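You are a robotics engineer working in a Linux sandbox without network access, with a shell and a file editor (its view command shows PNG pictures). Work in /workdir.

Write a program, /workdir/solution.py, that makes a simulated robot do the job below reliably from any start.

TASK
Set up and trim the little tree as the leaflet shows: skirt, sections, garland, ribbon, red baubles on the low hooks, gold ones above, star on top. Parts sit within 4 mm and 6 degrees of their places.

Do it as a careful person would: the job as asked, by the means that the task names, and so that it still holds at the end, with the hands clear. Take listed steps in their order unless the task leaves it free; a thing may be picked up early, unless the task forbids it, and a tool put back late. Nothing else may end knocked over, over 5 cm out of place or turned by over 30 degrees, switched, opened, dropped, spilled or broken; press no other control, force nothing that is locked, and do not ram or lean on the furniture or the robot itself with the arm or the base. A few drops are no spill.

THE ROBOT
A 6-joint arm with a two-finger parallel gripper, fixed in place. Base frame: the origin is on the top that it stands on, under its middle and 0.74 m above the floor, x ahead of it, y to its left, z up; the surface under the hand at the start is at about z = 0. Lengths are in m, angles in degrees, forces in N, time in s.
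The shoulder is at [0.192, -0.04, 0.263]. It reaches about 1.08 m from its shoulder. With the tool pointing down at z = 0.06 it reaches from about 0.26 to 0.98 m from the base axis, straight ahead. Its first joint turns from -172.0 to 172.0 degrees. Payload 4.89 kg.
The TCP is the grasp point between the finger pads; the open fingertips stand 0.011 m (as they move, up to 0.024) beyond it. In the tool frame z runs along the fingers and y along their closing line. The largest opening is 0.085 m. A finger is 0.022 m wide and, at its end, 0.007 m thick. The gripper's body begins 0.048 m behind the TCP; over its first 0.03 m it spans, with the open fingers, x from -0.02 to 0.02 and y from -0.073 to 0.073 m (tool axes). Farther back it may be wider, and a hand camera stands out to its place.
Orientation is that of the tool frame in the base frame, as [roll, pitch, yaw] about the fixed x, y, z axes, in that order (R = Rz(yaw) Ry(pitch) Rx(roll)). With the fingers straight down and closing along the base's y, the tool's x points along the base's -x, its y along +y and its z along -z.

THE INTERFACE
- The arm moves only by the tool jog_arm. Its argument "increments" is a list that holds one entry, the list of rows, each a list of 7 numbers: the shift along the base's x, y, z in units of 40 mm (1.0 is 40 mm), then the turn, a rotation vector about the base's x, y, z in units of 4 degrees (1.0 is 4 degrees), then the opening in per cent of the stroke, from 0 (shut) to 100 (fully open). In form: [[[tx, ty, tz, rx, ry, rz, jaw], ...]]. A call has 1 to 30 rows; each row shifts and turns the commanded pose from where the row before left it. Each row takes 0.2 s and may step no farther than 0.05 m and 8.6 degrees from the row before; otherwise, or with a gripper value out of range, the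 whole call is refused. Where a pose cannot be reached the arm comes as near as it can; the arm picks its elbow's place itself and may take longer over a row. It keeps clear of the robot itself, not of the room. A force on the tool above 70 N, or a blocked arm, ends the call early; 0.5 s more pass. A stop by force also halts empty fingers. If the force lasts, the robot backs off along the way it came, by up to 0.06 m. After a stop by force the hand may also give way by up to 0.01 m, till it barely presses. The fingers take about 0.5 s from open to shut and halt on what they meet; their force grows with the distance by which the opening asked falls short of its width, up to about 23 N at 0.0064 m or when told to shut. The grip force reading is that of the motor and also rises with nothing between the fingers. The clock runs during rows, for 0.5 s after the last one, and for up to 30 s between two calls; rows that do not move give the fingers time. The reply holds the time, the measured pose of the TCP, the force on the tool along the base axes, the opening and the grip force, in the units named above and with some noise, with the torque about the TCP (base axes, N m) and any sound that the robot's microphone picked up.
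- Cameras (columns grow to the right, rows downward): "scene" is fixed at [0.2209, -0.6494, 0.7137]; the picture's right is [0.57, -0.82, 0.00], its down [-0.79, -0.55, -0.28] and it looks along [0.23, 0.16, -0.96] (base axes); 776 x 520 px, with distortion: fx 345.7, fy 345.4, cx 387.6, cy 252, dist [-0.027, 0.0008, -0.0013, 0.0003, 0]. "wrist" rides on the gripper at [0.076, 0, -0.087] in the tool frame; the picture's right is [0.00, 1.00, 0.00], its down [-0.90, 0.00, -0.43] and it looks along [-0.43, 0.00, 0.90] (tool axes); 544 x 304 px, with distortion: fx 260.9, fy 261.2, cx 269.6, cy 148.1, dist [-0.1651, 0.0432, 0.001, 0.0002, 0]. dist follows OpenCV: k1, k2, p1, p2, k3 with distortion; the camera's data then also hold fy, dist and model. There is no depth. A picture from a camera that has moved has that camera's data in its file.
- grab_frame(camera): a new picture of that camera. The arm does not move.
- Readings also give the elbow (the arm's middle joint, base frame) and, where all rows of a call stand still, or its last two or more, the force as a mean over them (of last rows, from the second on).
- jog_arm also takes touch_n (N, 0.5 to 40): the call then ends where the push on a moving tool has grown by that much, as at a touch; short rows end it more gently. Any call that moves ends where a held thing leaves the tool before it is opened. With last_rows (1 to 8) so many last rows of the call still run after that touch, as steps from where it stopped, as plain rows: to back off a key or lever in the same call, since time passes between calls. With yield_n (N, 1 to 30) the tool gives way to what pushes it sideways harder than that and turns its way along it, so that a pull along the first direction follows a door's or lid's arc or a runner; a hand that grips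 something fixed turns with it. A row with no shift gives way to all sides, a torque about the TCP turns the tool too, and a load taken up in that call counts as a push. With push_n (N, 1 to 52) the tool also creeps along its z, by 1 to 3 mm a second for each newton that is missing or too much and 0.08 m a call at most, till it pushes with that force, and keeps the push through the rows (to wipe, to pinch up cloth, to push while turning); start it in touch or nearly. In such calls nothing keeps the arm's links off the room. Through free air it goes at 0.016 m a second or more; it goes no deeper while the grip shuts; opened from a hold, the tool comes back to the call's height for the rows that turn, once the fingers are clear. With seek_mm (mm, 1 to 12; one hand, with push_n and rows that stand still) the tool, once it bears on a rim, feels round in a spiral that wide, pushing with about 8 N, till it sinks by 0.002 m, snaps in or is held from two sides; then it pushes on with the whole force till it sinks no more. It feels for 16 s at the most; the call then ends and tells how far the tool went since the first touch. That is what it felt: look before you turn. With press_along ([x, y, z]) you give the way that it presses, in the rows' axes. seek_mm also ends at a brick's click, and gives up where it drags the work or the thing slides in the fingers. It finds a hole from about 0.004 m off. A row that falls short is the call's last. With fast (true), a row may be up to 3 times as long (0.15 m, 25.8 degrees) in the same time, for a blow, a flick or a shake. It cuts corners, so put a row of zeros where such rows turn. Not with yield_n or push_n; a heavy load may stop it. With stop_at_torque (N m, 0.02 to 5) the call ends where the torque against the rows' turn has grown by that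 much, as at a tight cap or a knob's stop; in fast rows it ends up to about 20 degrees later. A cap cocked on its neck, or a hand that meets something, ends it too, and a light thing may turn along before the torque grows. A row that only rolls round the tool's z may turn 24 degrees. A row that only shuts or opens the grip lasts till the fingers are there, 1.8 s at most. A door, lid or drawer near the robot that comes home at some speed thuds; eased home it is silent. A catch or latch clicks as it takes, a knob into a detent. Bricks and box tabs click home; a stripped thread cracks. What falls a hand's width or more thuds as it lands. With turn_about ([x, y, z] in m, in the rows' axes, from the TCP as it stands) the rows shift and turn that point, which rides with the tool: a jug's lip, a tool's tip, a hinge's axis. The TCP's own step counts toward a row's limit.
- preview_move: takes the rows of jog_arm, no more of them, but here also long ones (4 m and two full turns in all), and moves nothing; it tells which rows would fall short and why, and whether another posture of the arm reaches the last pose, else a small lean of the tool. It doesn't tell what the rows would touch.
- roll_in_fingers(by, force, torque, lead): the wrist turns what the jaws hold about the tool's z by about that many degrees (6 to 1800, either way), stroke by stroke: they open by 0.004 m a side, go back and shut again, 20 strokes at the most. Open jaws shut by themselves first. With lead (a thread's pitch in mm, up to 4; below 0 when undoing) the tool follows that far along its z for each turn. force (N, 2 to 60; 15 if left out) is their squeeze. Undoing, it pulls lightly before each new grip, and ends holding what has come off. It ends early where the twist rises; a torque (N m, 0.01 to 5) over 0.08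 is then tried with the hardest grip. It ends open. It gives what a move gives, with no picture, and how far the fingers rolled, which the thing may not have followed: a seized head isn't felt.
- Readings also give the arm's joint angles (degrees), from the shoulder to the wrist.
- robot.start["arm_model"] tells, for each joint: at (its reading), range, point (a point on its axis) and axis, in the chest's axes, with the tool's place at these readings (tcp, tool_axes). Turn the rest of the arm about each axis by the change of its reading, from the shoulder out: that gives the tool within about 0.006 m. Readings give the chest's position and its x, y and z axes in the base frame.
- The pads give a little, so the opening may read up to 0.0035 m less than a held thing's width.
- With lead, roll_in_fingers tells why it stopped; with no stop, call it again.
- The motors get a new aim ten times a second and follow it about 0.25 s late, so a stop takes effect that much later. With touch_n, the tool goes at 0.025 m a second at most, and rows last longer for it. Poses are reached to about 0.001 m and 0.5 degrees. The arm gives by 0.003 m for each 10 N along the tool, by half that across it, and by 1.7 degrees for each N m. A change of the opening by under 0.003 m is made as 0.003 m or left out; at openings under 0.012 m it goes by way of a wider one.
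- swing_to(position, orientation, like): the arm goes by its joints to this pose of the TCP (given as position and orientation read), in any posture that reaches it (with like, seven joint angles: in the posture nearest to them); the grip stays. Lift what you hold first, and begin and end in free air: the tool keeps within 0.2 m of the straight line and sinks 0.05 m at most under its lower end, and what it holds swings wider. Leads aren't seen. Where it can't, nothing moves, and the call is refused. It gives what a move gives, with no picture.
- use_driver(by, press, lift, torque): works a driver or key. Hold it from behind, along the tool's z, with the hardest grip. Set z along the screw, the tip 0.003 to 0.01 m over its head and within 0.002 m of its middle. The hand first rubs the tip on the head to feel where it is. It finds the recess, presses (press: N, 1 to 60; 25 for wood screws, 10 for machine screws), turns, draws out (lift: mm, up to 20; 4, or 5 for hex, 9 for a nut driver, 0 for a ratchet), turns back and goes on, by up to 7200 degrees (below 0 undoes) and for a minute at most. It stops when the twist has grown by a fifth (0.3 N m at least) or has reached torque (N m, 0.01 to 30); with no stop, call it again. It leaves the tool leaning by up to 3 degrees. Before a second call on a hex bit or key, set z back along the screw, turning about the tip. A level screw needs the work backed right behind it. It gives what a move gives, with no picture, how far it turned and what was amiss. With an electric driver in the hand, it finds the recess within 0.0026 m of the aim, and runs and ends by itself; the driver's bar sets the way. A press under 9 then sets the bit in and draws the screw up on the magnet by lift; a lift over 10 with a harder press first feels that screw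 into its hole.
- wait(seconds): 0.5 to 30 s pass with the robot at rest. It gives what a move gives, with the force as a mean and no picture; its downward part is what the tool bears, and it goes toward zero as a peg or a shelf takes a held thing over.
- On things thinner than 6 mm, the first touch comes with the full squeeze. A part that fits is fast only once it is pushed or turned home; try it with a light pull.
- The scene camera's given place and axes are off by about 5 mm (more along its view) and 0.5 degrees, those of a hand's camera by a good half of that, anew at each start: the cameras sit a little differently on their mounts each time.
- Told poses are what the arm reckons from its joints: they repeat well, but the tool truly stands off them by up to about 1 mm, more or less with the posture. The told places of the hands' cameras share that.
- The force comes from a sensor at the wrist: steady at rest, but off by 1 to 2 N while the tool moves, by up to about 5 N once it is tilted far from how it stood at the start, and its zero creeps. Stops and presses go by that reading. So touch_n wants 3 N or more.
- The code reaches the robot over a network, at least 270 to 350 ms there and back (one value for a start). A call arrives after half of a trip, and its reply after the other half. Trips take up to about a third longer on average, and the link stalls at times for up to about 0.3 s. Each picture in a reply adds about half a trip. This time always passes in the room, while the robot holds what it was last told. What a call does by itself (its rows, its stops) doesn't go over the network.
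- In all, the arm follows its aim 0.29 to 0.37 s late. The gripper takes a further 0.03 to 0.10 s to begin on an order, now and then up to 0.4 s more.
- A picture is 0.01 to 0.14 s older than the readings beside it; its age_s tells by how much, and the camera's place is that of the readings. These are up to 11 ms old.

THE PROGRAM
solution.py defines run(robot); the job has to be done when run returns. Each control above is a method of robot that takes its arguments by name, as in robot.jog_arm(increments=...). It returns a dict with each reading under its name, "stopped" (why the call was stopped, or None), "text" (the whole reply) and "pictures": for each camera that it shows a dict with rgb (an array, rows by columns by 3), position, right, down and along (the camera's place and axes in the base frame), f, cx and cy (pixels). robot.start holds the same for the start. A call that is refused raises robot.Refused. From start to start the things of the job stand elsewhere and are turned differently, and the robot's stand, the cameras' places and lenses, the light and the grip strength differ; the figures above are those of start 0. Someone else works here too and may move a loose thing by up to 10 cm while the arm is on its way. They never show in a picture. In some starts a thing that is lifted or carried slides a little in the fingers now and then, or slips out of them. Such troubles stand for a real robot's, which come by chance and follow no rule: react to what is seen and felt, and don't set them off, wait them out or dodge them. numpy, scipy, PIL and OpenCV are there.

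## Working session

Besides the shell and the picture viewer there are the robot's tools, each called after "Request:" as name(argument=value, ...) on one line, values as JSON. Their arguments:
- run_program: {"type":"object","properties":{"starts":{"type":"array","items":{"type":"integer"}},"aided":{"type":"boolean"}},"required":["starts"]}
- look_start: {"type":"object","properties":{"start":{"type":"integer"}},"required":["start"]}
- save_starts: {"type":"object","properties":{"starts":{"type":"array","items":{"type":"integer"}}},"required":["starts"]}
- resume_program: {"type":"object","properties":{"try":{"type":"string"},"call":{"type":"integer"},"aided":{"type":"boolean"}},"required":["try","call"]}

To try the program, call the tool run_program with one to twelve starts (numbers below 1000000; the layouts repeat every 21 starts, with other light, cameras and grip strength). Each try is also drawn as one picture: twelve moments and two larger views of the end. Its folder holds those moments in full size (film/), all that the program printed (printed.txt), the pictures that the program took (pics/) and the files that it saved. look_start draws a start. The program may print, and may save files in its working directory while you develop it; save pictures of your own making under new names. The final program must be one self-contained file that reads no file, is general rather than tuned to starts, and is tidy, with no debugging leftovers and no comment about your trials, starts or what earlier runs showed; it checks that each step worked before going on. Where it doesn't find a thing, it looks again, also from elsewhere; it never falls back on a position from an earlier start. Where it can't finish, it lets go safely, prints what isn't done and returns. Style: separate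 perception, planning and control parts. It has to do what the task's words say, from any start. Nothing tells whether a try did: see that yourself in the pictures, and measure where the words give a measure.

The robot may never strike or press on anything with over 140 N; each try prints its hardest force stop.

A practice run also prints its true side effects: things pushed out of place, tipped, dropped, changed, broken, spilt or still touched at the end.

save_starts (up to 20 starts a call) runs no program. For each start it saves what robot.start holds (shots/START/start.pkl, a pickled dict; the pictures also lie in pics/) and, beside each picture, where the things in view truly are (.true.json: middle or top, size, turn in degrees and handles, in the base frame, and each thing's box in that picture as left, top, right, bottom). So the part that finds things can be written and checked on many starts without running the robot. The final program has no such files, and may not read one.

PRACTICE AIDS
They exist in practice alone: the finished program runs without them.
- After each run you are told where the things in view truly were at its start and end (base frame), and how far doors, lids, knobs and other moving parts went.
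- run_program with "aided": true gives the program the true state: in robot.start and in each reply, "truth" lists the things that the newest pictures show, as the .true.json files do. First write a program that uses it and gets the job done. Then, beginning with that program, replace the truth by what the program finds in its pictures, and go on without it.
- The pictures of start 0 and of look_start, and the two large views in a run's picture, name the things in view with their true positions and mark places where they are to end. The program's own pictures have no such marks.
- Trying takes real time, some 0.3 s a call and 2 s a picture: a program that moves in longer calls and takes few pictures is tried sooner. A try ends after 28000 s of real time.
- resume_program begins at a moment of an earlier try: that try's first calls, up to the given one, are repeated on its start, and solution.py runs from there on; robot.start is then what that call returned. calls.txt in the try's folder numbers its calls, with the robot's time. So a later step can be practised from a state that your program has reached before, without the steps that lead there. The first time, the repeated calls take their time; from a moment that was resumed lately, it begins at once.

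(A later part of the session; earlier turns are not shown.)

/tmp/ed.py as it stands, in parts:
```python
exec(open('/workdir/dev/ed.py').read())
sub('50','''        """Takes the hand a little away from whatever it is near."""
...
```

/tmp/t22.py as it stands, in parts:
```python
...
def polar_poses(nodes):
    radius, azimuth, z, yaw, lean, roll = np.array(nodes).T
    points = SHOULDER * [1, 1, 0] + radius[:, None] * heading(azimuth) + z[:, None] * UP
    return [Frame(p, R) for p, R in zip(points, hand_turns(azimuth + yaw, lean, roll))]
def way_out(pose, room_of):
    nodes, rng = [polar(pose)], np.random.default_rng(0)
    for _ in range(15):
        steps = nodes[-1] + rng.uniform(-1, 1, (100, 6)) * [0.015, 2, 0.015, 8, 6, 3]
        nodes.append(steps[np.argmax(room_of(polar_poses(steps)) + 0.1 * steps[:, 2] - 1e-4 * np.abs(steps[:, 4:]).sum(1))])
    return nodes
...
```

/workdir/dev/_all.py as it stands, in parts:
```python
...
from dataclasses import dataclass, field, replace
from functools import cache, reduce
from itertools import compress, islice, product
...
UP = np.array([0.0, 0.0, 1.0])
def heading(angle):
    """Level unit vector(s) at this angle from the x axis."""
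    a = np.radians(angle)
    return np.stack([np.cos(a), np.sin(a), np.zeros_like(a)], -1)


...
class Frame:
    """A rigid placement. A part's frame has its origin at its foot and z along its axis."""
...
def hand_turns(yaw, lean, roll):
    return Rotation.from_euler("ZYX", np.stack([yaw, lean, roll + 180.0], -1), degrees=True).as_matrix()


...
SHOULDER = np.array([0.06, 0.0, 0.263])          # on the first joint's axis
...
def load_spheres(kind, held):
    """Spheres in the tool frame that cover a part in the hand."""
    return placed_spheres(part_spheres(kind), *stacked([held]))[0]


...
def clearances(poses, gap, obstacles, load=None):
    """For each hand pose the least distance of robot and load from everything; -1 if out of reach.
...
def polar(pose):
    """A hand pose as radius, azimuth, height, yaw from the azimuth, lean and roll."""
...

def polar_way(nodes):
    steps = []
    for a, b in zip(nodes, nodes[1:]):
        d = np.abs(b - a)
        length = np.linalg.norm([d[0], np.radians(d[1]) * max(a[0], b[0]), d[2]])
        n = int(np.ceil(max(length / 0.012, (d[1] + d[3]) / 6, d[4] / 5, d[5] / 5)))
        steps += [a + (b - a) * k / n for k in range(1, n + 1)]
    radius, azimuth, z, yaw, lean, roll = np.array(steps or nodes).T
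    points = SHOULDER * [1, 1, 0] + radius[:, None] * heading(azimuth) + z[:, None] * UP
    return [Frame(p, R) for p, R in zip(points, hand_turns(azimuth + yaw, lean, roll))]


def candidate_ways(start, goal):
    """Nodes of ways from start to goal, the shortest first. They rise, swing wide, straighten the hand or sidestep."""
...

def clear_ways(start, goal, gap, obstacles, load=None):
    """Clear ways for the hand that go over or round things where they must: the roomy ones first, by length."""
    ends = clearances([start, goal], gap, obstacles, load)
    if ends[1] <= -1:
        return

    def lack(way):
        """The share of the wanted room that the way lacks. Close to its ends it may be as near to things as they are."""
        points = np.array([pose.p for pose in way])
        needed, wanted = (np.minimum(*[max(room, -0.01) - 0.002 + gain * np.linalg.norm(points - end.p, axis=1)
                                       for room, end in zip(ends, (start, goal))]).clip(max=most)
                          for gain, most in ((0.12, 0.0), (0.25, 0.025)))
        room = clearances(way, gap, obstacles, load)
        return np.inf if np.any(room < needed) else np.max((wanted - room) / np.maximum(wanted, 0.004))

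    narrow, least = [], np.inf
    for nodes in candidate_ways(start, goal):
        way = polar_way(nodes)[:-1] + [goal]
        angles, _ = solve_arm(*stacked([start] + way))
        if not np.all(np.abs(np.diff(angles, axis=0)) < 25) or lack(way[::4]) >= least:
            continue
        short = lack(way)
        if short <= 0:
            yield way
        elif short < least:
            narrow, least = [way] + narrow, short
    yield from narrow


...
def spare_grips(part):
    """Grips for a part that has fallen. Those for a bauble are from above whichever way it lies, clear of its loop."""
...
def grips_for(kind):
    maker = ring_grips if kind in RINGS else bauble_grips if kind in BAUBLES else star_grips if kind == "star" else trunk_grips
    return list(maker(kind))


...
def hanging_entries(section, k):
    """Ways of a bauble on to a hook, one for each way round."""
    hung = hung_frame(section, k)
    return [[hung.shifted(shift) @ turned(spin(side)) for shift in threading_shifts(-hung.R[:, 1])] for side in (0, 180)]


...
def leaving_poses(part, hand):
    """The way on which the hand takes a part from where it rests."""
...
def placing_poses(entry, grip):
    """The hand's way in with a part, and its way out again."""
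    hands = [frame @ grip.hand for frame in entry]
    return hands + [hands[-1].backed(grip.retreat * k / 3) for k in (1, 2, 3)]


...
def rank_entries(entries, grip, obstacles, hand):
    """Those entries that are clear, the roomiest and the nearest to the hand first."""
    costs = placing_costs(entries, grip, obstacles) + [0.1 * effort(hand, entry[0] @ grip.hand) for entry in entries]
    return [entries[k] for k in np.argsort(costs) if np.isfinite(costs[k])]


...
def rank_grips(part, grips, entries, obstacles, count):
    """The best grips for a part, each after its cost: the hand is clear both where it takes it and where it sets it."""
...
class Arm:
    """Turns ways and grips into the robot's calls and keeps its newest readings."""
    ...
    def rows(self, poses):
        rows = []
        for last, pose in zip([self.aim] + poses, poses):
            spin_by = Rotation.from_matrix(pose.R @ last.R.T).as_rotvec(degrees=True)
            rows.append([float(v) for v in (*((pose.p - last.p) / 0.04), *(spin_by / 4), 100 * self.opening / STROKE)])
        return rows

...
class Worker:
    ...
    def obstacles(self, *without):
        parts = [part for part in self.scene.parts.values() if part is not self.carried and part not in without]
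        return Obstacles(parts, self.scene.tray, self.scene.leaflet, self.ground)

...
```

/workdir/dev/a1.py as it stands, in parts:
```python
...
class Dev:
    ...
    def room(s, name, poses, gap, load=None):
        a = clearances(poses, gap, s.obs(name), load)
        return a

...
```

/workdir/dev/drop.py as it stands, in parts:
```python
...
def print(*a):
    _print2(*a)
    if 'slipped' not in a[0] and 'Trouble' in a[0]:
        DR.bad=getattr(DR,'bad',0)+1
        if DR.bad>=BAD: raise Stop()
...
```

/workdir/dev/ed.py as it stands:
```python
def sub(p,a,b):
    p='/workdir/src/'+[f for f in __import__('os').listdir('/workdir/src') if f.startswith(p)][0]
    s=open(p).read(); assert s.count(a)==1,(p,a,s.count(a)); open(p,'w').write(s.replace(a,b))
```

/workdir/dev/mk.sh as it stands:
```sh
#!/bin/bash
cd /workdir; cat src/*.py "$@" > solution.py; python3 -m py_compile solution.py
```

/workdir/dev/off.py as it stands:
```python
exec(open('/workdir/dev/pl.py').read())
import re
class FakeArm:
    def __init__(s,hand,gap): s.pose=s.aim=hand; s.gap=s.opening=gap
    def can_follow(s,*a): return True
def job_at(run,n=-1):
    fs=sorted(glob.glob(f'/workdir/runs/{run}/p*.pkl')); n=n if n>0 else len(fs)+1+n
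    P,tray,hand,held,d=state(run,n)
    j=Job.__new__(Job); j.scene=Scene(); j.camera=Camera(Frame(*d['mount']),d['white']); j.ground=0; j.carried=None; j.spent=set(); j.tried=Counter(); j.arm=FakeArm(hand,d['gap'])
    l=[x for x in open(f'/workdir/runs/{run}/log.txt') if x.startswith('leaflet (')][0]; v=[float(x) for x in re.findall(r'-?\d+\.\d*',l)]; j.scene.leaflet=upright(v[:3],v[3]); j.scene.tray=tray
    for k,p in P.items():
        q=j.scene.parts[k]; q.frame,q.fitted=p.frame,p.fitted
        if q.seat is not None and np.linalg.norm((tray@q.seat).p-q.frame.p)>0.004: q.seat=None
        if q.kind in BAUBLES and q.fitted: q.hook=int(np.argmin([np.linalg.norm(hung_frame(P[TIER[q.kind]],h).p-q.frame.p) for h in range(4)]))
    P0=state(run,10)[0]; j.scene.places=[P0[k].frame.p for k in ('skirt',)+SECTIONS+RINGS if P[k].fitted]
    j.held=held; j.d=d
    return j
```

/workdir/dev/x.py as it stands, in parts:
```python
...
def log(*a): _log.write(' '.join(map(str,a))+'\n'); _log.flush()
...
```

```bash
cd /workdir && cat src/28_scene.py src/26_leaflet.py
```

```text
LEAST_SHARE = {"stand": 0.45, "skirt": 0.4, "large": 0.15, "middle": 0.15, "small": 0.16, "garland": 0.35,
               "ribbon": 0.2, "tray": 0.25, "red": 0.25, "gold": 0.25, "star": 0.1, "tree": 0.26, "tipped": 0.34,
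               "loop": 0.25, "fallen ball": 0.58, "fallen star": 0.33, "distant ball": 0.48, "distant star": 0.2}
LEAST_HITS = {"tipped": 28, "loop": 9, "fallen ball": 30, "distant ball": 14}
EVERYWHERE = np.append(WORK_LOW + WORK_HIGH, 0) / 2, np.linalg.norm(WORK_HIGH - WORK_LOW) / 2      # centre and radius


def convincing(fix, what):
    return fix is not None and fix.hits > LEAST_HITS.get(what, 4) and fix.share > LEAST_SHARE[what]


def calibrate(sightings):
    """Fits the camera's seat on its mount to round parts, each given with views from several sides.

    Moves the parts to where they were measured, and returns the least share of any view of the first one.
    """
    pairs = [(view, k, part) for k, (part, views) in enumerate(sightings) for view in views]

    def frames(x):
        shifts = x[6:].reshape(-1, 2) @ np.eye(2, 3)
        return [part.frame.shifted(shift) for (part, _), shift in zip(sightings, shifts)]

    doubt = np.append(doubts(3, 3, 3, 0.5, 0.5, 0.5), [0.004] * 2 * len(sightings))
    x, counts = adjust([(view, outline_of(part.kind)) for view, _, part in pairs],
                       lambda x: [(view.told @ nudge(x[:6])).inverse() @ frames(x)[k] for view, k, _ in pairs], doubt, 6)
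    pairs[0][0].camera.mount = nudge(x[:6])
    for (part, _), frame in zip(sightings, frames(x)):
        part.frame = frame
    return min(hits / max(sought, 1) for hits, sought in counts[:len(sightings[0][1])])


class Scene:
    """Where the things of the job are, as far as the pictures have shown."""

    def __init__(self):
        self.parts = {kind: Part(kind + " section" * (kind in SECTIONS), kind)
                      for kind in ("skirt", "stand") + SECTIONS + RINGS}
        for k, pocket in enumerate(POCKETS):
            kind = BAUBLES[k // 4]
            self.parts[f"{kind} {k % 4 + 1}"] = Part(f"{kind} bauble {k % 4 + 1}", kind, seat=Frame(pocket))
        self.parts["star"] = Part("star", "star", seat=Frame(TRAY_STAR))
        self.tray = self.leaflet = None
        self.places = []       # where parts have stood, and so there is table top

    def of_kind(self, *kinds):
        return [part for part in self.parts.values() if part.kind in kinds]

    def others(self, part):
        return [other for other in self.parts.values() if other is not part and other.frame is not None]

    @property
    def in_pockets(self):
        return [part for part in self.of_kind(*BAUBLES) if part.seat is not None]

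    def hung_on(self, section):
        return [part for part in self.of_kind(*BAUBLES) if part.hook is not None and TIER[part.kind] == section.kind]

    def let_fall(self, part, point):
        """Takes a part to have fallen from this point on to whatever is below."""
        body = part_spheres(part.kind)
        height = np.max(Relief(self.others(part), self.tray)(point + body[:, :3]) + body[:, 3] - body[:, 2])
        part.frame, part.astray = upright([*point[:2], np.clip(height, 0, max(point[2], 0))]), True

    def accept(self, part, fix, what=None):
        """Takes a fix for the place of a part if it is convincing, and tells whether it was."""
        if convincing(fix, what or part.kind):
            part.frame, part.astray = fix.frame, False
            return True
        return False

    def vacant(self, part, points):
        """Those points of the table on which no other thing keeps a part from standing."""
        for other in self.others(part):
            if other.frame.p[2] < 0.05 and other.kind != "stand":
                points = points[np.linalg.norm((points - other.frame.p)[:, :2], axis=1) > 0.8 * other.shape.radius + 0.5 * part.shape.radius]
        return points

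    def spot_level(self, part, views, centre, radius):
        """Seeks a round part that stands on the table. Tells whether it was found."""
        points = self.vacant(part, table_grid(centre * [1, 1, 0], radius, 0.006))
        unmoved = part.frame and close_in(views, part.kind, part.frame, False)
        return self.accept(part, best_of(filter(None, [unmoved, find_level(views, part.kind, points)])))

    def spot_kit(self, views):
        """Seeks the loose parts, which stand on the table, and the tray. Tells whether all of them are known now."""
        for part in self.parts.values():
            if not part.fitted and part.kind not in TRINKETS:
                self.spot_level(part, views, *(EVERYWHERE if part.frame is None else (part.frame.p, 0.03)))
        self.spot_tray(views, *EVERYWHERE)
        return all(part.frame is not None for part in self.parts.values())

    def masked(self, part, views):
        """These views with the baubles other than this part blanked out."""
        return [view.without(other for other in self.others(part) if other.kind in BAUBLES) for view in views]

    def find_fallen(self, part, views, centre, radius, ruled_out=()):
        """The best match for a part that may lie in any way, also on other things. Of a bauble only the ball is sought."""
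        points = table_grid(centre * [1, 1, 0], radius, 0.004 if part.kind in TRINKETS else 0.006)
        for place in ruled_out:
            points = points[np.linalg.norm((points - place)[:, :2], axis=1) > 0.025]
        relief = Relief(self.others(part), self.tray)
        if part.kind in TRINKETS:
            points[:, 2] = Relief([other for other in self.others(part) if other.frame.p[2] < 0.003], self.tray)(points)
            return find_star(views, points, relief) if part.kind == "star" else find_ball(views, part.kind, points, relief)
        if part.kind == "small" and convincing(tipped := find_tipped(views, self.vacant(part, points)), "tipped"):
            return tipped
        level = find_level(views, part.kind, self.vacant(part, points))
        fixes = [find_propped(views, part.kind, points, relief)] if radius < 0.3 else []
        if level:
            fixes += [replace(level, hits=1.2 * level.hits), close_in(views, part.kind, level.frame, True)]
        if level and part.kind == "ribbon":
            fixes.append(close_in(views, part.kind, level.frame @ RIBBON_INVERTED, False))
        if part.kind == "ribbon":
            fixes.append(find_on_edge(views, self.vacant(part, points)))
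        return best_of(filter(None, fixes))

    def spot_fallen(self, part, views):
        """Seeks a part that may lie in any way, in close views. If it lies off their middle, it stays astray."""
        before, views = part.middle, self.masked(part, views)
        what = {"red": "fallen ball", "gold": "fallen ball", "star": "fallen star"}.get(part.kind)
        if not self.accept(part, self.find_fallen(part, views, before, 0.13), what):
            return False
        aside = np.linalg.norm(part.middle - before) > 0.02
        part.astray = aside or part.kind in BAUBLES
        return aside or not part.astray or self.accept(part, find_loop(views, part.middle), "loop")

    def glimpse(self, part, views, centre, radius, ruled_out):
        """Seeks a lost part, or the tray that it is in, from afar. Tells whether something like it was seen."""
        if part.seat is not None:
            return self.spot_tray(views, centre, radius)
        what = {"red": "distant ball", "gold": "distant ball", "star": "distant star"}.get(part.kind)
        seen = self.accept(part, self.find_fallen(part, self.masked(part, views), centre, radius, ruled_out), what)
        part.astray = True
        return seen

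    def spot_tray(self, views, centre, radius):
        """Seeks the tray, which tells where the parts in it are. Tells whether it was found."""
        outline = tray_outline(self.in_pockets)
        fix = self.tray and measure(views, outline, self.tray, doubts(3, 3, 0, 0, 0, 2))
        if not convincing(fix, "tray"):
            fix = find_tray(views, outline, centre * [1, 1, 0], radius)
        if convincing(fix, "tray"):
            self.tray = fix.frame
            for part in self.parts.values():
                if part.seat is not None:
                    part.frame = self.tray @ part.seat
        return convincing(fix, "tray")

    def spot_tree(self, views):
        """Seeks the tree by its foot. If it has clearly been moved, notes it and tells so."""
        foot, what = (self.parts["skirt"], "tree") if self.parts["skirt"].fitted else (self.parts["stand"], "stand")
        near = close_in(views, foot.kind, foot.frame, False)
        far = find_level(views, foot.kind, table_grid(foot.frame.p, 0.13, 0.006))
        fix = far if far and far.hits > 1.5 * near.hits else near
        shift = (fix.frame.p - foot.frame.p) * [1, 1, 0]
        if not convincing(fix, what) or np.linalg.norm(shift) < 0.004:
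            return False
        for part in self.parts.values():
            if part.fitted:
                part.frame = part.frame.shifted(shift)
        return True

    def refine(self, part, views):
        """Measures a resting part where it is taken to be. Tells whether it is there."""
        if part.tipped:
            return self.accept(part, measure_tipped(views, part.frame))
        pivot, turning = Frame(part.middle, part.frame.R), 2 * bool(part.shape.period)
        if part.kind in BAUBLES:
            doubt = doubts(1, 1, 0.7, 3, 3, 4) if part.astray else doubts(1, 1, 0.7, 0.7, 0.7, 1.5)
        elif part.seat is not None:
            doubt = doubts(0.7, 0.7, 0, 0, 0, 2)
        elif part.frame.on_table:
            doubt = doubts(2, 2, 0, 0, 0, turning)
        else:
            doubt = doubts(1.5, 1.5, 1.5, 2, 2, turning)
        return self.accept(part, measure(views, outline_of(part.kind), part.frame, doubt, pivot))

    def confirm(self, part, *views):
        """Measures a part that should be in its place on the tree. Tells whether it is there."""
        if part.kind in BAUBLES:
            return self.accept(part, measure_hanging(*views, part.kind, part.frame))
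        if part.shape.hook:
            return self.accept(part, measure_section(views, trimmed_outline(part, self.hung_on(part)), part.frame))
        doubt = doubts(4, 4, 1, 2, 2, 0) if part.kind in RINGS else doubts(1.5, 1.5, 1, 0, 0, 3 * bool(part.shape.period))
        return self.accept(part, measure(views, outline_of(part.kind), part.frame, doubt))


def matched_points(first, second):
    """Points in space of the marks that two pictures both show."""
    sift, rays = cv2.SIFT_create(contrastThreshold=0.02), []
    features = [sift.detectAndCompute(view.data["rgb"][..., 1].copy(), np.isfinite(view.cues[0]).astype(np.uint8))
                for view in (first, second)]
    if min(len(spots) for spots, _ in features) < 2:
        return np.zeros((0, 3))
    pairs = [best for best, other in cv2.BFMatcher().knnMatch(features[0][1], features[1][1], k=2)
             if best.distance < 0.8 * other.distance]
    for view, (spots, _), which in zip((first, second), features, ("queryIdx", "trainIdx")):
        rays.append(view.rays(np.array([spots[getattr(pair, which)].pt for pair in pairs]).reshape(-1, 2)))
    base, normal = second.eye.p - first.eye.p, np.cross(*rays)
    squares = np.sum(normal ** 2, 1) + 1e-12
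    along = np.sum(np.cross(base, rays[1]) * normal, 1) / squares
    sound = (np.abs(normal @ base) < 0.002 * np.sqrt(squares)) & (along > 0.1) & (squares > 0.01)
    return (first.eye.p + along[:, None] * rays[0])[sound]


def find_leaflet(views):
    """The middle of the leaflet's lower edge, with x the way that it faces; None if its print is not seen."""
    points = np.vstack([matched_points(a, b) for a, b in zip(views, views[1:])])
    points = points[(points[:, 2] > 0.012) & (points[:, 2] < LEAFLET_HEIGHT)]
    best = []
    for yaw in np.arange(-180, 180, 1.0):
        feet = points @ heading(yaw) + points[:, 2] * np.tan(np.radians(LEAFLET_LEAN))
        together = np.abs(feet[:, None] - feet) < 0.004
        if len(feet) and together.sum(1).max() > len(best):
            best, facing = np.flatnonzero(together[together.sum(1).argmax()]), yaw
            foot = feet[best].mean()
    if len(best) < 25:
        return None
    ends = np.sort(points[best] @ heading(facing + 90))[[1, -2]]
    if np.ptp(ends) < 0.75 * LEAFLET_WIDTH:
        return None
    return upright(foot * heading(facing) + ends.mean() * heading(facing + 90), facing)
```

```bash
cd /workdir && grep -v "preview\|  fix\|  #\|jog" runs/051_start139/log.txt | sed -n 1,90p | cut -c1-160; grep -c "preview refused" runs/051_start139/log.txt; grep "preview refused" runs/051_start139/log.txt | sort | uniq -c
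```

```text
== stand t 0.0 cpu 0
leaflet (array([ 0.0991, -0.8813,  0.    ]), -6.000000000000001)
mount [ 0.0027 -0.0013  0.0001] [-0.1983  0.2678  0.0617] share 0.71 err -1 0 -0 y-0 tilt 0/0
== skirt t 65.9 cpu 35
   grip skirt [-105.   15.   -0.] world [-105.   15.   -0.]
     shut to 0.0328
NOTE slip at [ 0.3469 -0.6104  0.1806] from [ 0.4331 -0.6759 -0.    ]
PRINT Trouble: the skirt slipped out of the fingers.
== skirt t 122.1 cpu 39
   grip skirt [-135.   15.    0.] world [-135.   15.    0.]
     shut to 0.0328
== large t 205.3 cpu 49
   grip large section [ 0. 15.  0.] world [87. 15. -0.]
     shut to 0.0188
== garland t 275.0 cpu 70
   grip garland [30. -0.  0.] world [30. -0.  0.]
     shut to 0.0113
   ring off [ 0.2 -1.3  0. ]
== middle t 327.7 cpu 76
   grip middle section [75. -0.  0.] world [75.  0.  0.]
     shut to 0.0188
== ribbon t 375.1 cpu 80
   grip ribbon [36. 41. 30.] world [36. 41. 30.]
     shut to 0.0023
   ring off [-0.2 -0.8  0. ]
== small t 428.7 cpu 83
   grip small section [-120.   -0.    0.] world [-99.   0.   0.]
     shut to 0.0099
== red t 477.9 cpu 86
   grip red bauble 3 [-90.  41.  -0.] world [-18.  41.  -0.]
     shut to 0.0281
     hung 0.63 [-0.7  1.6  0.4] lat 0.8 err -1 -1 -1 y0 tilt 1/1
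     lean -1.4 err -1 1 -1 y-0 tilt 0/1
== red t 528.1 cpu 89
   grip red bauble 4 [-90.  41.  -0.] world [-18.  41.  -0.]
     shut to 0.0281
     hung 0.66 [-0.6  0.7  0.1] lat -3.0 err -2 0 -1 y-1 tilt 3/1
     lean 2.6 err -1 -1 -2 y-1 tilt 0/1
== red t 592.6 cpu 96
   grip red bauble 2 [-90.  41.  -0.] world [-18.  41.  -0.]
     shut to 0.0281
     hung 0.68 [-0.5  1.5  0.4] lat -0.3 err -2 -1 -1 y-1 tilt 0/1
     lean 2.4 err -0 -1 -2 y0 tilt 0/1
== red t 648.1 cpu 102
   grip red bauble 1 None
NOTE shift red bauble 1
   grip red bauble 1 [108.  -0.   0.] world [180.  -0.  -0.]
     shut to 0.0281
== red t 716.6 cpu 126
   grip red bauble 1 None
NOTE shift red bauble 1
   grip red bauble 1 [165.   8.  -0.] world [-165.    0.    0.]
     shut to 0.0281
== red t 818.5 cpu 161
   grip red bauble 1 None
NOTE shift red bauble 1
   grip red bauble 1 [101.  10.   0.] world [-53.   0.  -0.]
     shut to 0.0281
== red t 928.1 cpu 208
   grip red bauble 1 None
NOTE shift red bauble 1
   grip red bauble 1 [-90. -11.  -1.] world [120.   0.   0.]
     shut to 0.0281
== red t 1045.9 cpu 255
   grip red bauble 1 None
NOTE shift red bauble 1
   grip red bauble 1 [ 7. -9.  0.] world [-157.   -0.   -0.]
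     shut to 0.0281
== red t 1155.3 cpu 298
   grip red bauble 1 None
NOTE shift red bauble 1
   grip red bauble 1 [-96.  -3.  -0.] world [113.   0.  -0.]
PRINT Trouble: the hand met something on its way to the red bauble 1.
== red t 1262.0 cpu 350
   grip red bauble 1 None
NOTE shift red bauble 1
   grip red bauble 1 [-176.    0.   -1.] world [-142.  -20.   -0.]
     shut to 0.0281
== red t 1346.0 cpu 370
   grip red bauble 1 None
NOTE shift red bauble 1
   grip red bauble 1 [-15.  -7.   0.] world [-165.    0.    0.]
     shut to 0.0281
== red t 1454.5 cpu 418
   grip red bauble 1 None
NOTE shift red bauble 1
   grip red bauble 1 [-174.    2.    0.] world [-142.  -13.   -0.]
     shut to 0.0275
== red t 1539.9 cpu 436
   grip red bauble 1 None
10
      1      !! preview refused [ 0.122 -0.455  0.064]
      1      !! preview refused [ 0.123 -0.451  0.067]
      1      !! preview refused [ 0.123 -0.452  0.068]
      1      !! preview refused [ 0.125 -0.452  0.068]
      3      !! preview refused [ 0.125 -0.453  0.068]
      1      !! preview refused [ 0.125 -0.454  0.068]
      2      !! preview refused [ 0.127 -0.453  0.07 ]
```

```bash
cd /workdir && cat > /tmp/e1.py <<'EOF'
exec(open('/workdir/dev/ed.py').read())
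sub('30','''def polar_way(nodes):
''','''def polar_poses(nodes):
    radius, azimuth, z, yaw, lean, roll = np.array(nodes).T
    points = SHOULDER * [1, 1, 0] + radius[:, None] * heading(azimuth) + z[:, None] * UP
    return [Frame(p, R) for p, R in zip(points, hand_turns(azimuth + yaw, lean, roll))]


def polar_way(nodes):
''')
sub('30','''    radius, azimuth, z, yaw, lean, roll = np.array(steps or nodes).T
    points = SHOULDER * [1, 1, 0] + radius[:, None] * heading(azimuth) + z[:, None] * UP
    return [Frame(p, R) for p, R in zip(points, hand_turns(azimuth + yaw, lean, roll))]
''','''    return polar_poses(steps or nodes)
''')
sub('30','''def clear_ways(start, goal''','''def way_out(pose, room_of):
    """Nodes of a way on which the hand works itself out of a narrow place, step by step towards more room."""
    nodes, rng = [polar(pose)], np.random.default_rng(0)
    while len(nodes) < 10 and room_of(polar_poses(nodes[-1:]))[0] < 0.03:
        steps = nodes[-1] + rng.uniform(-1, 1, (150, 6)) * [0.012, 1.5, 0.012, 6, 5, 3]
        nodes.append(steps[np.argmax(room_of(polar_poses(steps)) + 0.1 * steps[:, 2] - 1e-4 * np.abs(steps[:, 4:]).sum(1))])
    return nodes


def all_candidates(start, goal, room_of):
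    """Nodes of the plain ways, and then of those that begin and end by working out of narrow places."""
    yield from candidate_ways(start, goal)
    first, last = way_out(start, room_of), way_out(goal, room_of)[::-1]
    if len(first) + len(last) > 2:
        yield from (np.vstack([first, nodes, last]) for nodes in candidate_ways(*polar_poses([first[-1], last[0]])))


def clear_ways(start, goal''')
sub('30','''    ends = clearances([start, goal], gap, obstacles, load)
''','''    room_of = partial(clearances, gap=gap, obstacles=obstacles, load=load)
    ends = room_of([start, goal])
''')
sub('30','''        room = clearances(way, gap, obstacles, load)
        return np.inf''','''        room = room_of(way)
        return np.inf''')
sub('30','for nodes in candidate_ways(start, goal):\n        way','for nodes in all_candidates(start, goal, room_of):\n        way')
sub('00','import cache, reduce','import cache, partial, reduce')
EOF
python3 /tmp/e1.py && dev/mk.sh && cat > /tmp/t23.py <<'EOF'
exec(open('/workdir/dev/off.py').read())
for n in (72,86):
  j=job_at('051_start139',n); part=j.scene.parts['red 1']; sec=j.scene.parts['large']; ents=hanging_entries(sec,1); ob=j.obstacles(part)
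  for c,g in rank_grips(part,grips_for('red'),ents,ob,4)+rank_grips(part,spare_grips(part),ents,ob,3):
    hand=part.frame@g.hand; e=rank_entries(ents,g,ob,hand)[0]; pl=placing_poses(e,g); start=leaving_poses(part,hand)[-1]; load=load_spheres('red',g.held)
    t0=time.time()
    w=next(clear_ways(start,pl[0],g.width,ob,load),None)
    print(n,'%.1f'%c,w and len(w),w and np.round(1000*clearances(w,g.width,ob,load)[[0,1,2,3,4,-8,-7,-6,-5,-4,-3,-2,-1]]),w and round(1000*clearances(w,g.width,ob,load).min()),'%.1f'%(time.time()-t0))
EOF
python3 /tmp/t23.py; grep -n "" runs/051_start139/calls.txt | awk '$0 ~ /64[0-9]\.[0-9]/' | head -8 | cut -c1-150
```

```text
72 4.0 None None None 4.3
72 4.1 131 [22. 28. 38. 38. 35. 11. 20. 30. 30. 26. 22. 16. 10.] 1 4.2
72 5.8 None None None 4.4
72 6.4 None None None 4.7
86 4.7 None None None 4.0
86 4.9 None None None 4.4
86 3.7 None None None 4.3
86 3.9 149 [19. 25. 30. 36. 36. 26. 30. 34. 31. 31. 21. 16. 10.] 3 4.3
86 3.9 None None None 4.2
298:298 640.2 s jog_arm
299:299 641.5 s jog_arm
300:300 644.2 s jog_arm
301:301 645.5 s wait
302:302 646.0 s preview_move
303:303 648.1 s jog_arm
304:304 648.4 s grab_frame
691:691 1645.2 s jog_arm
```

```bash
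cd /workdir && cat > /tmp/t24.py <<'EOF'
exec(open('/workdir/dev/off.py').read())
def way_out(pose, room_of):
    nodes, rng = [polar(pose)], np.random.default_rng(0)
    for _ in range(N):
        steps = nodes[-1] + rng.uniform(-1, 1, (150, 6)) * [0.012, 1.5, 0.012, 6, 5, 3]
        nodes.append(steps[np.argmax(room_of(polar_poses(steps)) + 0.1 * steps[:, 2] - 1e-4 * np.abs(steps[:, 4:]).sum(1))])
    return nodes
N=12
for n in (72,86):
  j=job_at('051_start139',n); part=j.scene.parts['red 1']; sec=j.scene.parts['large']; ents=hanging_entries(sec,1); ob=j.obstacles(part)
  for c,g in rank_grips(part,grips_for('red'),ents,ob,4)+rank_grips(part,spare_grips(part),ents,ob,3):
    hand=part.frame@g.hand; e=rank_entries(ents,g,ob,hand)[0]; pl=placing_poses(e,g); start=leaving_poses(part,hand)[-1]; load=load_spheres('red',g.held)
    t0=time.time()
    w=next(clear_ways(start,pl[0],g.width,ob,load),None)
    print(n,'%.1f'%c,np.round(polar(start),2),np.round(polar(pl[0]),2),w and len(w),w and round(1000*clearances(w,g.width,ob,load).min()),'%.1f'%(time.time()-t0))
    if not w:
        room=lambda P:clearances(P,g.width,ob,load)
        A,B=way_out(start,room),way_out(pl[0],room)
        print('   ',np.round(A[-1],2),np.round(B[-1],2),np.round(1000*room(polar_way(A))),np.round(1000*room(polar_way(B))))
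EOF
python3 /tmp/t24.py
```

```text
72 4.0 [  0.37 -63.81   0.06 270.77 -57.     0.  ] [  0.46 -81.95   0.07 107.14 -57.    -0.  ] 101 6 3.4
72 4.1 [  0.37 -63.82   0.06 273.82 -57.     0.  ] [  0.46 -81.92   0.07 110.15 -57.     0.  ] 99 10 3.7
72 5.8 [  0.37 -63.78   0.06  74.19  56.15 -14.47] [  0.46 -81.93   0.07 270.57  56.15 -14.47] None None 6.1
    [  0.36 -61.05   0.18  73.98  16.73  -0.69] [  0.5  -88.96   0.14 270.56  74.05 -15.32] [22. 26. 30. 35. 38. 40. 40. 40. 40. 40. 40. 40. 40. 40. 40. 40. 40. 40. 40. 40. 40. 40. 40.] [19. 24. 27. 28. 29. 28. 31. 32. 32. 35. 37. 39. 40. 40. 40. 40. 40. 40. 40. 40. 40.]
72 6.4 [  0.37 -63.82   0.06  93.82  57.    -0.  ] [  0.46 -81.92   0.07 290.15  57.    -0.  ] None None 6.0
    [  0.36 -57.45   0.18 111.59  12.15  -0.15] [  0.45 -89.31   0.1  297.36  68.86  -1.58] [27. 32. 36. 40. 40. 40. 40. 40. 40. 40. 40. 40. 40. 40. 40. 40. 40. 40. 40. 40. 40. 40. 40.] [16. 20. 27. 27. 26. 27. 28. 29. 29. 29. 30. 31. 33. 36. 38. 38. 40. 40.]
86 4.7 [  0.33 -54.17   0.06 206.05 -56.48  10.62] [  0.46 -82.16   0.07 107.28 -65.    -0.  ] 94 10 3.1
86 4.9 [  0.33 -54.52   0.06 208.62 -48.59   8.85] [  0.46 -81.94   0.07 107.07 -57.    -0.  ] 98 6 5.5
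86 3.7 [  0.34 -54.85   0.06 212.35 -57.     0.  ] [  0.45 -82.24   0.07 114.75 -64.89 -12.61] 100 10 3.3
86 3.9 [  0.34 -53.83   0.05 218.83 -65.    -0.  ] [  0.46 -82.34   0.06 130.42 -71.57 -20.53] 111 10 3.5
86 3.9 [  0.33 -54.21   0.06 219.21 -57.    -0.  ] [  0.46 -82.17   0.07 123.88 -63.93 -14.62] 106 10 3.3
```

```bash
cd /workdir && cat > /tmp/e1.py <<'EOF'
exec(open('/workdir/dev/ed.py').read())
sub('30','''    while len(nodes) < 10 and room_of(polar_poses(nodes[-1:]))[0] < 0.03:
''','''    for _ in range(12):
''')
sub('30','step by step towards more room."""','step by step upwards and towards more room."""')
sub('30','''    if len(first) + len(last) > 2:
        yield from (np.vstack([first, nodes, last]) for nodes in candidate_ways(*polar_poses([first[-1], last[0]])))
''','''    for nodes in candidate_ways(*polar_poses([first[-1], last[0]])):
        yield np.vstack([first, nodes, last])
''')
EOF
python3 /tmp/e1.py && cat >> dev/x.py <<'EOF'
def _can_follow(self, way, then=()):
    f=self.robot.preview_move
    return _cf(self,way,then)
_cf=Arm.can_follow
EOF
sed -i '$d' dev/x.py; sed -i '$d' dev/x.py; sed -i '$d' dev/x.py; sed -i '$d' dev/x.py; tail -3 dev/x.py | cut -c1-100; cat dev/rs.py | head -40; cat dev/state.py | head -30
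```

```text
    finally: log('FINAL bauble tilts',list(D.final.values())); log('END t',D.job.arm.reading['t'],'c
_wrap(G,'measure_lean',lambda r,v,k,h:log('NOTE lean' if abs(r)>3 else '     lean','%.1f'%r,_err(k,h
_wrap(Arm,'grip',lambda r,s,o: o==0 and log('     shut to',s.gap))
"""usage: rs.py run picture-number : writes dev/state.py, prints the call to resume at"""
exec(open('/workdir/dev/pl.py').read())
import re
run,n=sys.argv[1],int(sys.argv[2])
f=glob.glob(f'/workdir/runs/{run}/p{n:03d}_*.pkl')[0]; d=pickle.load(open(f,'rb'))
first=pickle.load(open(sorted(glob.glob(f'/workdir/runs/{run}/p*_skirt_*.pkl'))[0],'rb'))
leaf=[l for l in open(f'/workdir/runs/{run}/log.txt') if l.startswith('leaflet (')][0]
nums=[float(x) for x in re.findall(r'-?\d+\.\d*(?:e-?\d+)?',leaf)]
S=dict(parts={k:(v[1].tolist(),v[2].tolist(),bool(v[3])) for k,v in d['parts'].items()},tray=[a.tolist() for a in d['tray']],mount=[a.tolist() for a in d['mount']],white=d['white'].tolist(),leaflet=nums,
  places=[first['parts'][k][1].tolist() for k in ('skirt','large','garland','middle','ribbon','small') if d['parts'][k][3]])
open('/workdir/dev/state.py','w').write('STATE='+repr(S)+'''
def _restore(r,job,robot):
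    S=STATE; sc=job.scene; F=lambda a:Frame(np.array(a[0]),np.array(a[1]))
    sc.tray=F(S['tray']); job.camera.mount=F(S['mount']); job.camera.white=np.array(S['white']); sc.leaflet=upright(S['leaflet'][:3],S['leaflet'][3]); sc.places=[np.array(p) for p in S['places']]
    for k,v in S['parts'].items():
        p=sc.parts[k]; p.frame=F(v); p.fitted=v[2]
        if p.seat is not None and np.linalg.norm((sc.tray@p.seat).p-p.frame.p)>0.004: p.seat=None
    for p in sc.of_kind(*BAUBLES):
        if p.fitted: p.hook=min(range(4),key=lambda k:np.linalg.norm(hung_frame(sc.parts[TIER[p.kind]],k).p-p.frame.p))
_wrap(Job,'__init__',_restore)
''')
calls=[l.split() for l in open(f'/workdir/runs/{run}/calls.txt') if 'grab_frame' in l and l[0].isdigit()]
print(f.split('/')[-1],'resume at call',int(calls[n-1][0])-1,calls[n-1])
STATE={'parts': {'skirt': ([0.29373045492575006, -0.49154085922895613, 6.709085967469483e-05], [[0.997970615989861, -0.0636761306991646, -2.769045089613876e-15], [0.06367613069916421, 0.9979706159898611, 3.666911030148911e-15], [2.52993092776769e-15, -3.8357915365758574e-15, 1.0]], True), 'stand': ([0.2931139946338071, -0.49083730461960573, -4.701035916072557e-10], [[1.0, 5.929059174401201e-15, -8.89014100497257e-15], [-5.929059174401108e-15, 1.0, 1.0623346571725976e-14], [8.890141004972634e-15, -1.0623346571725924e-14, 1.0]], True), 'large': ([0.2946335789486653, -0.4896226280570811, 0.07034241919007567], [[0.935142496647325, -0.35427180379498796, 1.2533241884018331e-14], [0.35427180379499773, 0.935142496647337, 4.092940988118823e-15], [-1.3170380693193288e-14, 6.126911553904883e-16, 0.999999999999991]], True), 'middle': ([0.2933302935494744, -0.4906226935293654, 0.14410839855987728], [[-0.3464156122402329, -0.9380811391325742, 4.4125848693863714e-15], [0.9380811391326053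, -0.34641561224014666, 2.2457286045610438e-14], [-1.9538168186401846e-14, 1.1918917135535895e-14, 1.000000000000054]], True), 'small': ([0.29219856534988836, -0.4910421333679255, 0.21213276159196068], [[0.938939044564649, -0.34408352269764986, -4.88591467406628e-15], [0.34408352269764986, 0.938939044564649, -5.382964122242984e-15], [6.43976531362862e-15, 3.3731124572117463e-15, 1.0]], True), 'garland': ([0.294384856206768, -0.49155768090786595, 0.10399066383787266], [[0.9959619103511734, -0.0896847235124893, 0.004064910593099026], [0.08974356222257218, 0.9958040537878375, -0.017899148005226018], [-0.0024425743069353095, 0.018191669197684272, 0.9998315343109344]], True), 'ribbon': ([0.2944428618158221, -0.4923927156445014, 0.17655892709359844], [[-0.0862526899485204, -0.9958181896533328, -0.03010990920280467], [0.9961939634855889, -0.08582503887741243, -0.015220046536119554], [0.01257221506011175, -0.031308079743815075, 0.9994307097299121]], True), 'red 1': ([0.4062777003537289, -0.44921338443815795, 0.02254016656384649], [[-0.36392323096819157, -0.9314286752079138, -0.0007106068548850106], [0.9314287319554001, -0.3639235588690894, 0.00040073434134419914], [-0.0006318620322550667, -0.0005160431055024688, 0.9999996672248873]], True), 'red 2': ([0.33373130639112253, -0.603358387767653, 0.02160220487967579], [[0.9349005149797103, -0.3548835664936926, 0.004322189652172897], [0.3548984596218888, 0.9348988094872703, -0.0033614546397355664], [-0.0028478849490385125, 0.0046765641235195455, 0.9999850095373009]], True), 'red 3': ([0.18117850515635428, -0.5330001419973077, 0.02101304655613112], [[0.3527497166806149, 0.9356668946807079, -0.009751901368813723], [-0.9354609949210324, 0.3528778960197936, 0.01974632831682294], [0.02191721613476698, 0.0021570116376005716, 0.9997574620565215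]], True), 'red 4': ([0.2530508321629737, -0.37912501082465494, 0.0220442790063468], [[-0.9392090074372655, 0.3428189305074988, -0.019016341246304896], [-0.343158183725824, -0.9390859723617286, 0.01897359890548341], [-0.011353470425392417, 0.024345788118724253, 0.9996391255399013]], True), 'gold 1': ([0.20476290110276665, -0.5269595173323534, 0.095619277837825], [[0.3262407592526679, 0.945248197900589, -0.008532957748142873], [-0.9447939623691454, 0.3263488390456204, 0.02933946019247183], [0.030517792729041825, -0.0015098408076590283, 0.9995330833482616]], True), 'gold 2': ([0.38412661877606646, -0.4592805867608847, 0.09518783282603543], [[-0.35585088222201133, -0.934466780620639, -0.01191576847350929], [0.9340462789465687, -0.35604848082097657, 0.028054020944317498], [-0.03045814189810782, -0.0011468311005600035, 0.9995353852518387]], True), 'gold 3': ([0.264142547511676, -0.4002513247541962, 0.0958514496268283], [[-0.9345249295702639, 0.34660663060441826, -0.08078984857484016], [-0.3456031797027589, -0.9380053898421031, -0.026539231460363123], [-0.08497998700303466, 0.0031196551438243685, 0.9963777745216659]], True), 'gold 4': ([0.3288308625156087, -0.5794524289932849, 0.0956974727163479], [[0.9317525360850839, -0.359599002158239, -0.05025703080973704], [0.3591068634583715, 0.9331067944191227, -0.0188141124148736], [0.05366071296677831, -0.0005175477440670353, 0.9985590919060469]], True), 'star': ([0.1684321361617266, -0.17567846243469518, 0.00999999507323903], [[-0.10863590050531563, -0.9940816068593259, -4.9550620849487044e-15], [0.9940816068585968, -0.10863590053071408, -1.553104233121065e-13], [1.5385293753776215e-13, -2.1798023776760008e-14, 0.9999999999931265]], False)}, 'tray': [[0.17886118261023692, -0.2711102966931189, -4.926707004059775e-09], [[-0.10863590050531563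, -0.9940816068593259, -4.9550620849487044e-15], [0.9940816068585968, -0.10863590053071408, -1.553104233121065e-13], [1.5385293753776215e-13, -2.1798023776760008e-14, 0.9999999999931265]]], 'mount': [[0.0013498407526334455, 0.0020688764504240348, 0.0014281116721582305], [[0.9999889526589057, -0.004208636788803488, -0.0020933075561247786], [0.004209337243708398, 0.999991086143539, 0.0003303232259430889], [0.0020918986862007946, -0.0003391310142082728, 0.9999977544724996]]], 'white': [1.0786571502685547, 1.0172524452209473, 0.903465747833252], 'leaflet': [0.0958, -0.8763, 0.0, -3.0000000000000004], 'places': [[0.4312205759890638, -0.6712911165367528, -7.386972209702013e-09], [0.29712057550313276, -0.9228385780021664, 6.907847796129121e-10], [0.2226984493732422, -0.6621726814520869, -5.757384345646248e-09], [0.40553417821259724, -0.2730999933038895, -8.225498398943059e-10], [0.18677791023193893, -0.06495889225054637, -7.010860416717677e-10], [0.4484166992465088, -0.05680078376774248, 6.482609968864826e-13]]}
def _restore(r,job,robot):
    S=STATE; sc=job.scene; F=lambda a:Frame(np.array(a[0]),np.array(a[1]))
    sc.tray=F(S['tray']); job.camera.mount=F(S['mount']); job.camera.white=np.array(S['white']); sc.leaflet=upright(S['leaflet'][:3],S['leaflet'][3]); sc.places=[np.array(p) for p in S['places']]
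    for k,v in S['parts'].items():
        p=sc.parts[k]; p.frame=F(v); p.fitted=v[2]
        if p.seat is not None and np.linalg.norm((sc.tray@p.seat).p-p.frame.p)>0.004: p.seat=None
    for p in sc.of_kind(*BAUBLES):
        if p.fitted: p.hook=min(range(4),key=lambda k:np.linalg.norm(hung_frame(sc.parts[TIER[p.kind]],k).p-p.frame.p))
_wrap(Job,'__init__',_restore)
```

```bash
cd /workdir && ls runs/051_start139/p07[0-3]* && python3 dev/rs.py 051_start139 71 && cat > /tmp/pv.py <<'EOF'
def _cf(self, way, then=()):
    poses = [way[k] for k in np.unique(np.linspace(0, len(way) - 1, 30 - len(then)).round().astype(int))]
    try: t=self.robot.preview_move(increments=[self.rows(poses + list(then))])["text"]
    except self.robot.Refused as e: log('     !! preview REFUSED',e); return False
    if 'fall short' in t: log('     !! preview refused',len(way),len(then),t[:300].replace('\n',' '))
    return 'fall short' not in t
Arm.can_follow=_cf
EOF
dev/mk.sh dev/x.py dev/state.py /tmp/pv.py
```

```text
runs/051_start139/p070_red_hang_measure_hooks.pkl
runs/051_start139/p071_red_locate_sight.pkl
runs/051_start139/p072_red_take_close_on.pkl
runs/051_start139/p073_red_take_gauge.pkl
p071_red_locate_sight.pkl resume at call 310 ['311', '664.1', 's', 'grab_frame']
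```

```bash
cd /workdir && python3 dev/rs.py 051_start139 70 && dev/mk.sh dev/x.py dev/state.py /tmp/pv.py; ls runs | tail -3
```

```text
p070_red_hang_measure_hooks.pkl resume at call 307 ['308', '659.1', 's', 'grab_frame']
051_start144
051_start145
051_start146
```

Request:
resume_program(try="051_start139", call=307, aided=true)

```text
start 139: the program ran to its end; ended at 1503 s after 374 calls; force stops 0; side effects: none; picture: runs/052_start139/film.png
truly, at the start (base frame, m): little tree stand middle [0.281, -0.497, 0.047], turned 66.0 degrees; mini red bauble middle [0.195, -0.348, 0.034], turned 72.0 degrees; mini red bauble middle [0.209, -0.304, 0.034], turned 72.0 degrees; large tree section middle [0.37, -0.919, 0.047], turned 87.0 degrees; mini red bauble middle [0.224, -0.26, 0.034], turned 72.0 degrees; mini red bauble middle [0.238, -0.216, 0.034], turned 72.0 degrees; small tree section middle [0.459, -0.058, 0.05], turned 104.0 degrees; mini gold bauble middle [0.152, -0.334, 0.034], turned 72.0 degrees; mini gold bauble middle [0.166, -0.29, 0.034], turned 72.0 degrees; wired bead garland middle [0.23, -0.681, 0.005], turned 81.0 degrees; mini gold bauble middle [0.18, -0.246, 0.034], turned 72.0 degrees; mini gold bauble middle [0.194, -0.202, 0.034], turned 72.0 degrees; middle tree section middle [0.43, -0.29, 0.044], turned 90.0 degrees; wired ribbon hoop middle [0.202, -0.036, 0.009], turned 65.0 degrees; star topper middle [0.231, -0.162, 0.049], turned 72.0 degrees; little tree skirt middle [0.435, -0.675, 0.022], turned 90.0 degrees
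truly, at the end (base frame, m): mini red bauble middle [0.168, -0.456, 0.051], turned 70.0 degrees; mini red bauble middle [0.394, -0.537, 0.051], turned 70.0 degrees; large tree section middle [0.281, -0.497, 0.117], turned 70.0 degrees; mini red bauble middle [0.322, -0.383, 0.051], turned 160.0 degrees; mini red bauble middle [0.241, -0.61, 0.051], turned -19.0 degrees; small tree section middle [0.281, -0.497, 0.262], turned 108.0 degrees; mini gold bauble middle [0.191, -0.465, 0.125], turned -109.0 degrees; mini gold bauble middle [0.249, -0.587, 0.125], turned -20.0 degrees; wired bead garland middle [0.28, -0.497, 0.11], turned 16.0 degrees; mini gold bauble middle [0.313, -0.407, 0.125], turned 160.0 degrees; mini gold bauble middle [0.371, -0.529, 0.125], turned 70.0 degrees; middle tree section middle [0.281, -0.497, 0.188], turned 70.0 degrees; wired ribbon hoop middle [0.279, -0.497, 0.184], turned 62.0 degrees; star topper middle [0.281, -0.497, 0.333], turned 69.0 degrees; little tree skirt middle [0.281, -0.497, 0.023], turned 86.0 degrees
The tree is set up and trimmed.
```

```bash
cd /workdir && grep -v "  fix\|  #\|jog" runs/052_start139/log.txt | cut -c1-330 | head -40
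```

```text
== red t 658.8 cpu 1
     !! preview refused 114 7 would fall short: row 15, 16, 17, 18, 19, 20, 21, 22, 23, 24, 25, 26, 27, 28, 29, 30 (row 15: the arm would meet the robot's body; short by 0.03 m and 17.0 degrees; another posture of the arm reaches the last pose)
     !! preview refused 112 7 would fall short: row 15, 16, 17, 18, 19, 20, 21, 22, 23, 24, 25, 26, 27, 28, 29, 30 (row 15: the arm would meet the robot's body; short by 0.015 m and 9.0 degrees; another posture of the arm reaches the last pose)
   grip red bauble 1 None
NOTE shift red bauble 1
   grip red bauble 1 [101.  -0.   0.] world [172.  -0.   0.]
     shut to 0.0281
== red t 726.5 cpu 30
     !! preview refused 165 7 would fall short: row 18, 19, 20, 21, 22, 23, 24, 25, 26, 27, 28, 29, 30 (row 18: the arm would meet the robot's body; short by 0.046 m and 22.0 degrees; another posture of the arm reaches the last pose)
     !! preview refused 168 7 would fall short: row 18, 19, 20, 21, 22, 23, 24, 25, 26, 27, 28, 29, 30 (row 18: the arm would meet the robot's body; short by 0.068 m and 24.0 degrees; another posture of the arm reaches the last pose)
     !! preview refused 168 7 would fall short: row 18, 19, 20, 21, 22, 23, 24, 25, 26, 27, 28, 29, 30 (row 18: the arm would meet the robot's body; short by 0.067 m and 23.0 degrees; another posture of the arm reaches the last pose)
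     !! preview refused 163 7 would fall short: row 18, 19, 20, 21, 22, 23, 24, 25, 26, 27, 28, 29, 30 (row 18: the arm would meet the robot's body; short by 0.076 m and 23.0 degrees; another posture of the arm reaches the last pose)
     !! preview refused 173 7 would fall short: row 17, 18, 19, 20, 21, 22, 23, 24, 25 (row 17: the arm would meet the robot's body; short by 0.012 m and 4.0 degrees; another posture of the arm reaches the last pose)
     !! preview refused 163 7 would fall short: row 17, 18, 19, 20, 21, 22, 23, 24, 25 (row 17: the arm would meet the robot's body; short by 0.012 m and 4.0 degrees; another posture of the arm reaches the last pose)
     !! preview refused 184 7 would fall short: row 18, 19, 20, 21, 22, 23, 24, 25, 26, 27, 28, 29, 30 (row 18: the arm would meet the robot's body; short by 0.034 m and 12.0 degrees; no clear posture reaches the last pose from here; it does with the tool turned by [5.0, 5.0, 13.0] degrees about the base axes)
     !! preview refused 183 7 would fall short: row 18, 19, 20, 21, 22, 23, 24, 25 (row 18: the arm would meet the robot's body; short by 0.015 m and 7.0 degrees; another posture of the arm reaches the last pose)
     !! preview refused 173 7 would fall short: row 17, 18, 19, 20, 21, 22, 23, 24, 25, 26 (row 17: the arm would meet the robot's body; short by 0.005 m and 2.0 degrees; another posture of the arm reaches the last pose)
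     !! preview refused 165 7 would fall short: row 18, 19, 20, 21, 22, 23, 24, 25, 26, 27, 28, 29, 30 (row 18: the arm would meet the robot's body; short by 0.034 m and 14.0 degrees; no clear posture reaches the last pose from here; it does with the tool turned by [6.0, 6.0, 12.0] degrees about the base axes)
   grip red bauble 1 None
NOTE shift red bauble 1
   grip red bauble 1 [157.   3.   0.] world [-173.   -0.   -0.]
     shut to 0.0281
== red t 848.2 cpu 87
     !! preview refused 169 7 would fall short: row 18, 19, 20, 21, 22, 23, 24, 25 (row 18: the arm would meet the robot's body; short by 0.072 m and 29.0 degrees; another posture of the arm reaches the last pose)
     !! preview refused 172 7 would fall short: row 18, 19, 20, 21, 22, 23, 24, 25, 26, 27, 28, 29, 30 (row 18: the arm would meet the robot's body; short by 0.065 m and 22.0 degrees; another posture of the arm reaches the last pose)
   grip red bauble 1 None
NOTE shift red bauble 1
   grip red bauble 1 [177.   2.   1.] world [-150.  -13.   -0.]
     shut to 0.0281
== red t 941.4 cpu 111
     !! preview refused 171 7 would fall short: row 18, 19, 20, 21, 22, 23, 24, 25 (row 18: the arm would meet the robot's body; short by 0.055 m and 20.0 degrees; another posture of the arm reaches the last pose)
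     !! preview refused 160 7 would fall short: row 18, 19, 20, 21, 22, 23, 24, 25, 26, 27, 28, 29, 30 (row 18: the arm would meet the robot's body; short by 0.072 m and 28.0 degrees; another posture of the arm reaches the last pose)
     !! preview refused 163 7 would fall short: row 18, 19, 20, 21, 22, 23, 24, 25 (row 18: the arm would meet the robot's body; short by 0.075 m and 25.0 degrees; another posture of the arm reaches the last pose)
     !! preview refused 199 7 would fall short: row 18, 19, 20, 21, 22, 23, 24, 25, 26, 27, 28, 29, 30 (row 18: the arm would meet the robot's body; short by 0.057 m and 22.0 degrees; another posture of the arm reaches the last pose)
     !! preview refused 165 7 would fall short: row 18, 19, 20, 21, 22, 23, 24, 25, 26, 27, 28, 29, 30 (row 18: the arm would meet the robot's body; short by 0.041 m and 15.0 degrees; no clear posture reaches the last pose from here; it does with the tool turned by [6.0, 5.0, 13.0] degrees about the base axes)
     !! preview refused 129 7 would fall short: row 19, 20, 21, 22, 23, 24, 25 (row 19: the arm would meet the robot's body; short by 0.045 m and 13.0 degrees; another posture of the arm reaches the last pose)
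     !! preview refused 208 7 would fall short: row 23, 24 (row 23: the arm would meet the robot's body; short by 0.011 m and 5.0 degrees; another posture of the arm reaches the last pose)
     !! preview refused 168 7 would fall short: row 17, 18, 19, 20, 21, 22, 23, 24, 25 (row 17: the arm would meet the robot's body; short by 0.019 m and 8.0 degrees; another posture of the arm reaches the last pose)
     !! preview refused 178 7 would fall short: row 19, 20, 21, 22, 23, 24, 25 (row 19: the arm would meet the robot's body; short by 0.068 m and 25.0 degrees; another posture of the arm reaches the last pose)
     !! preview refused 165 7 would fall short: row 17, 18, 19, 20, 21, 22, 23, 24, 25, 26, 27, 28, 29, 30 (row 17: the arm would meet the robot's body; short by 0.009 m and 3.0 degrees; another posture of the arm reaches the last pose)
```

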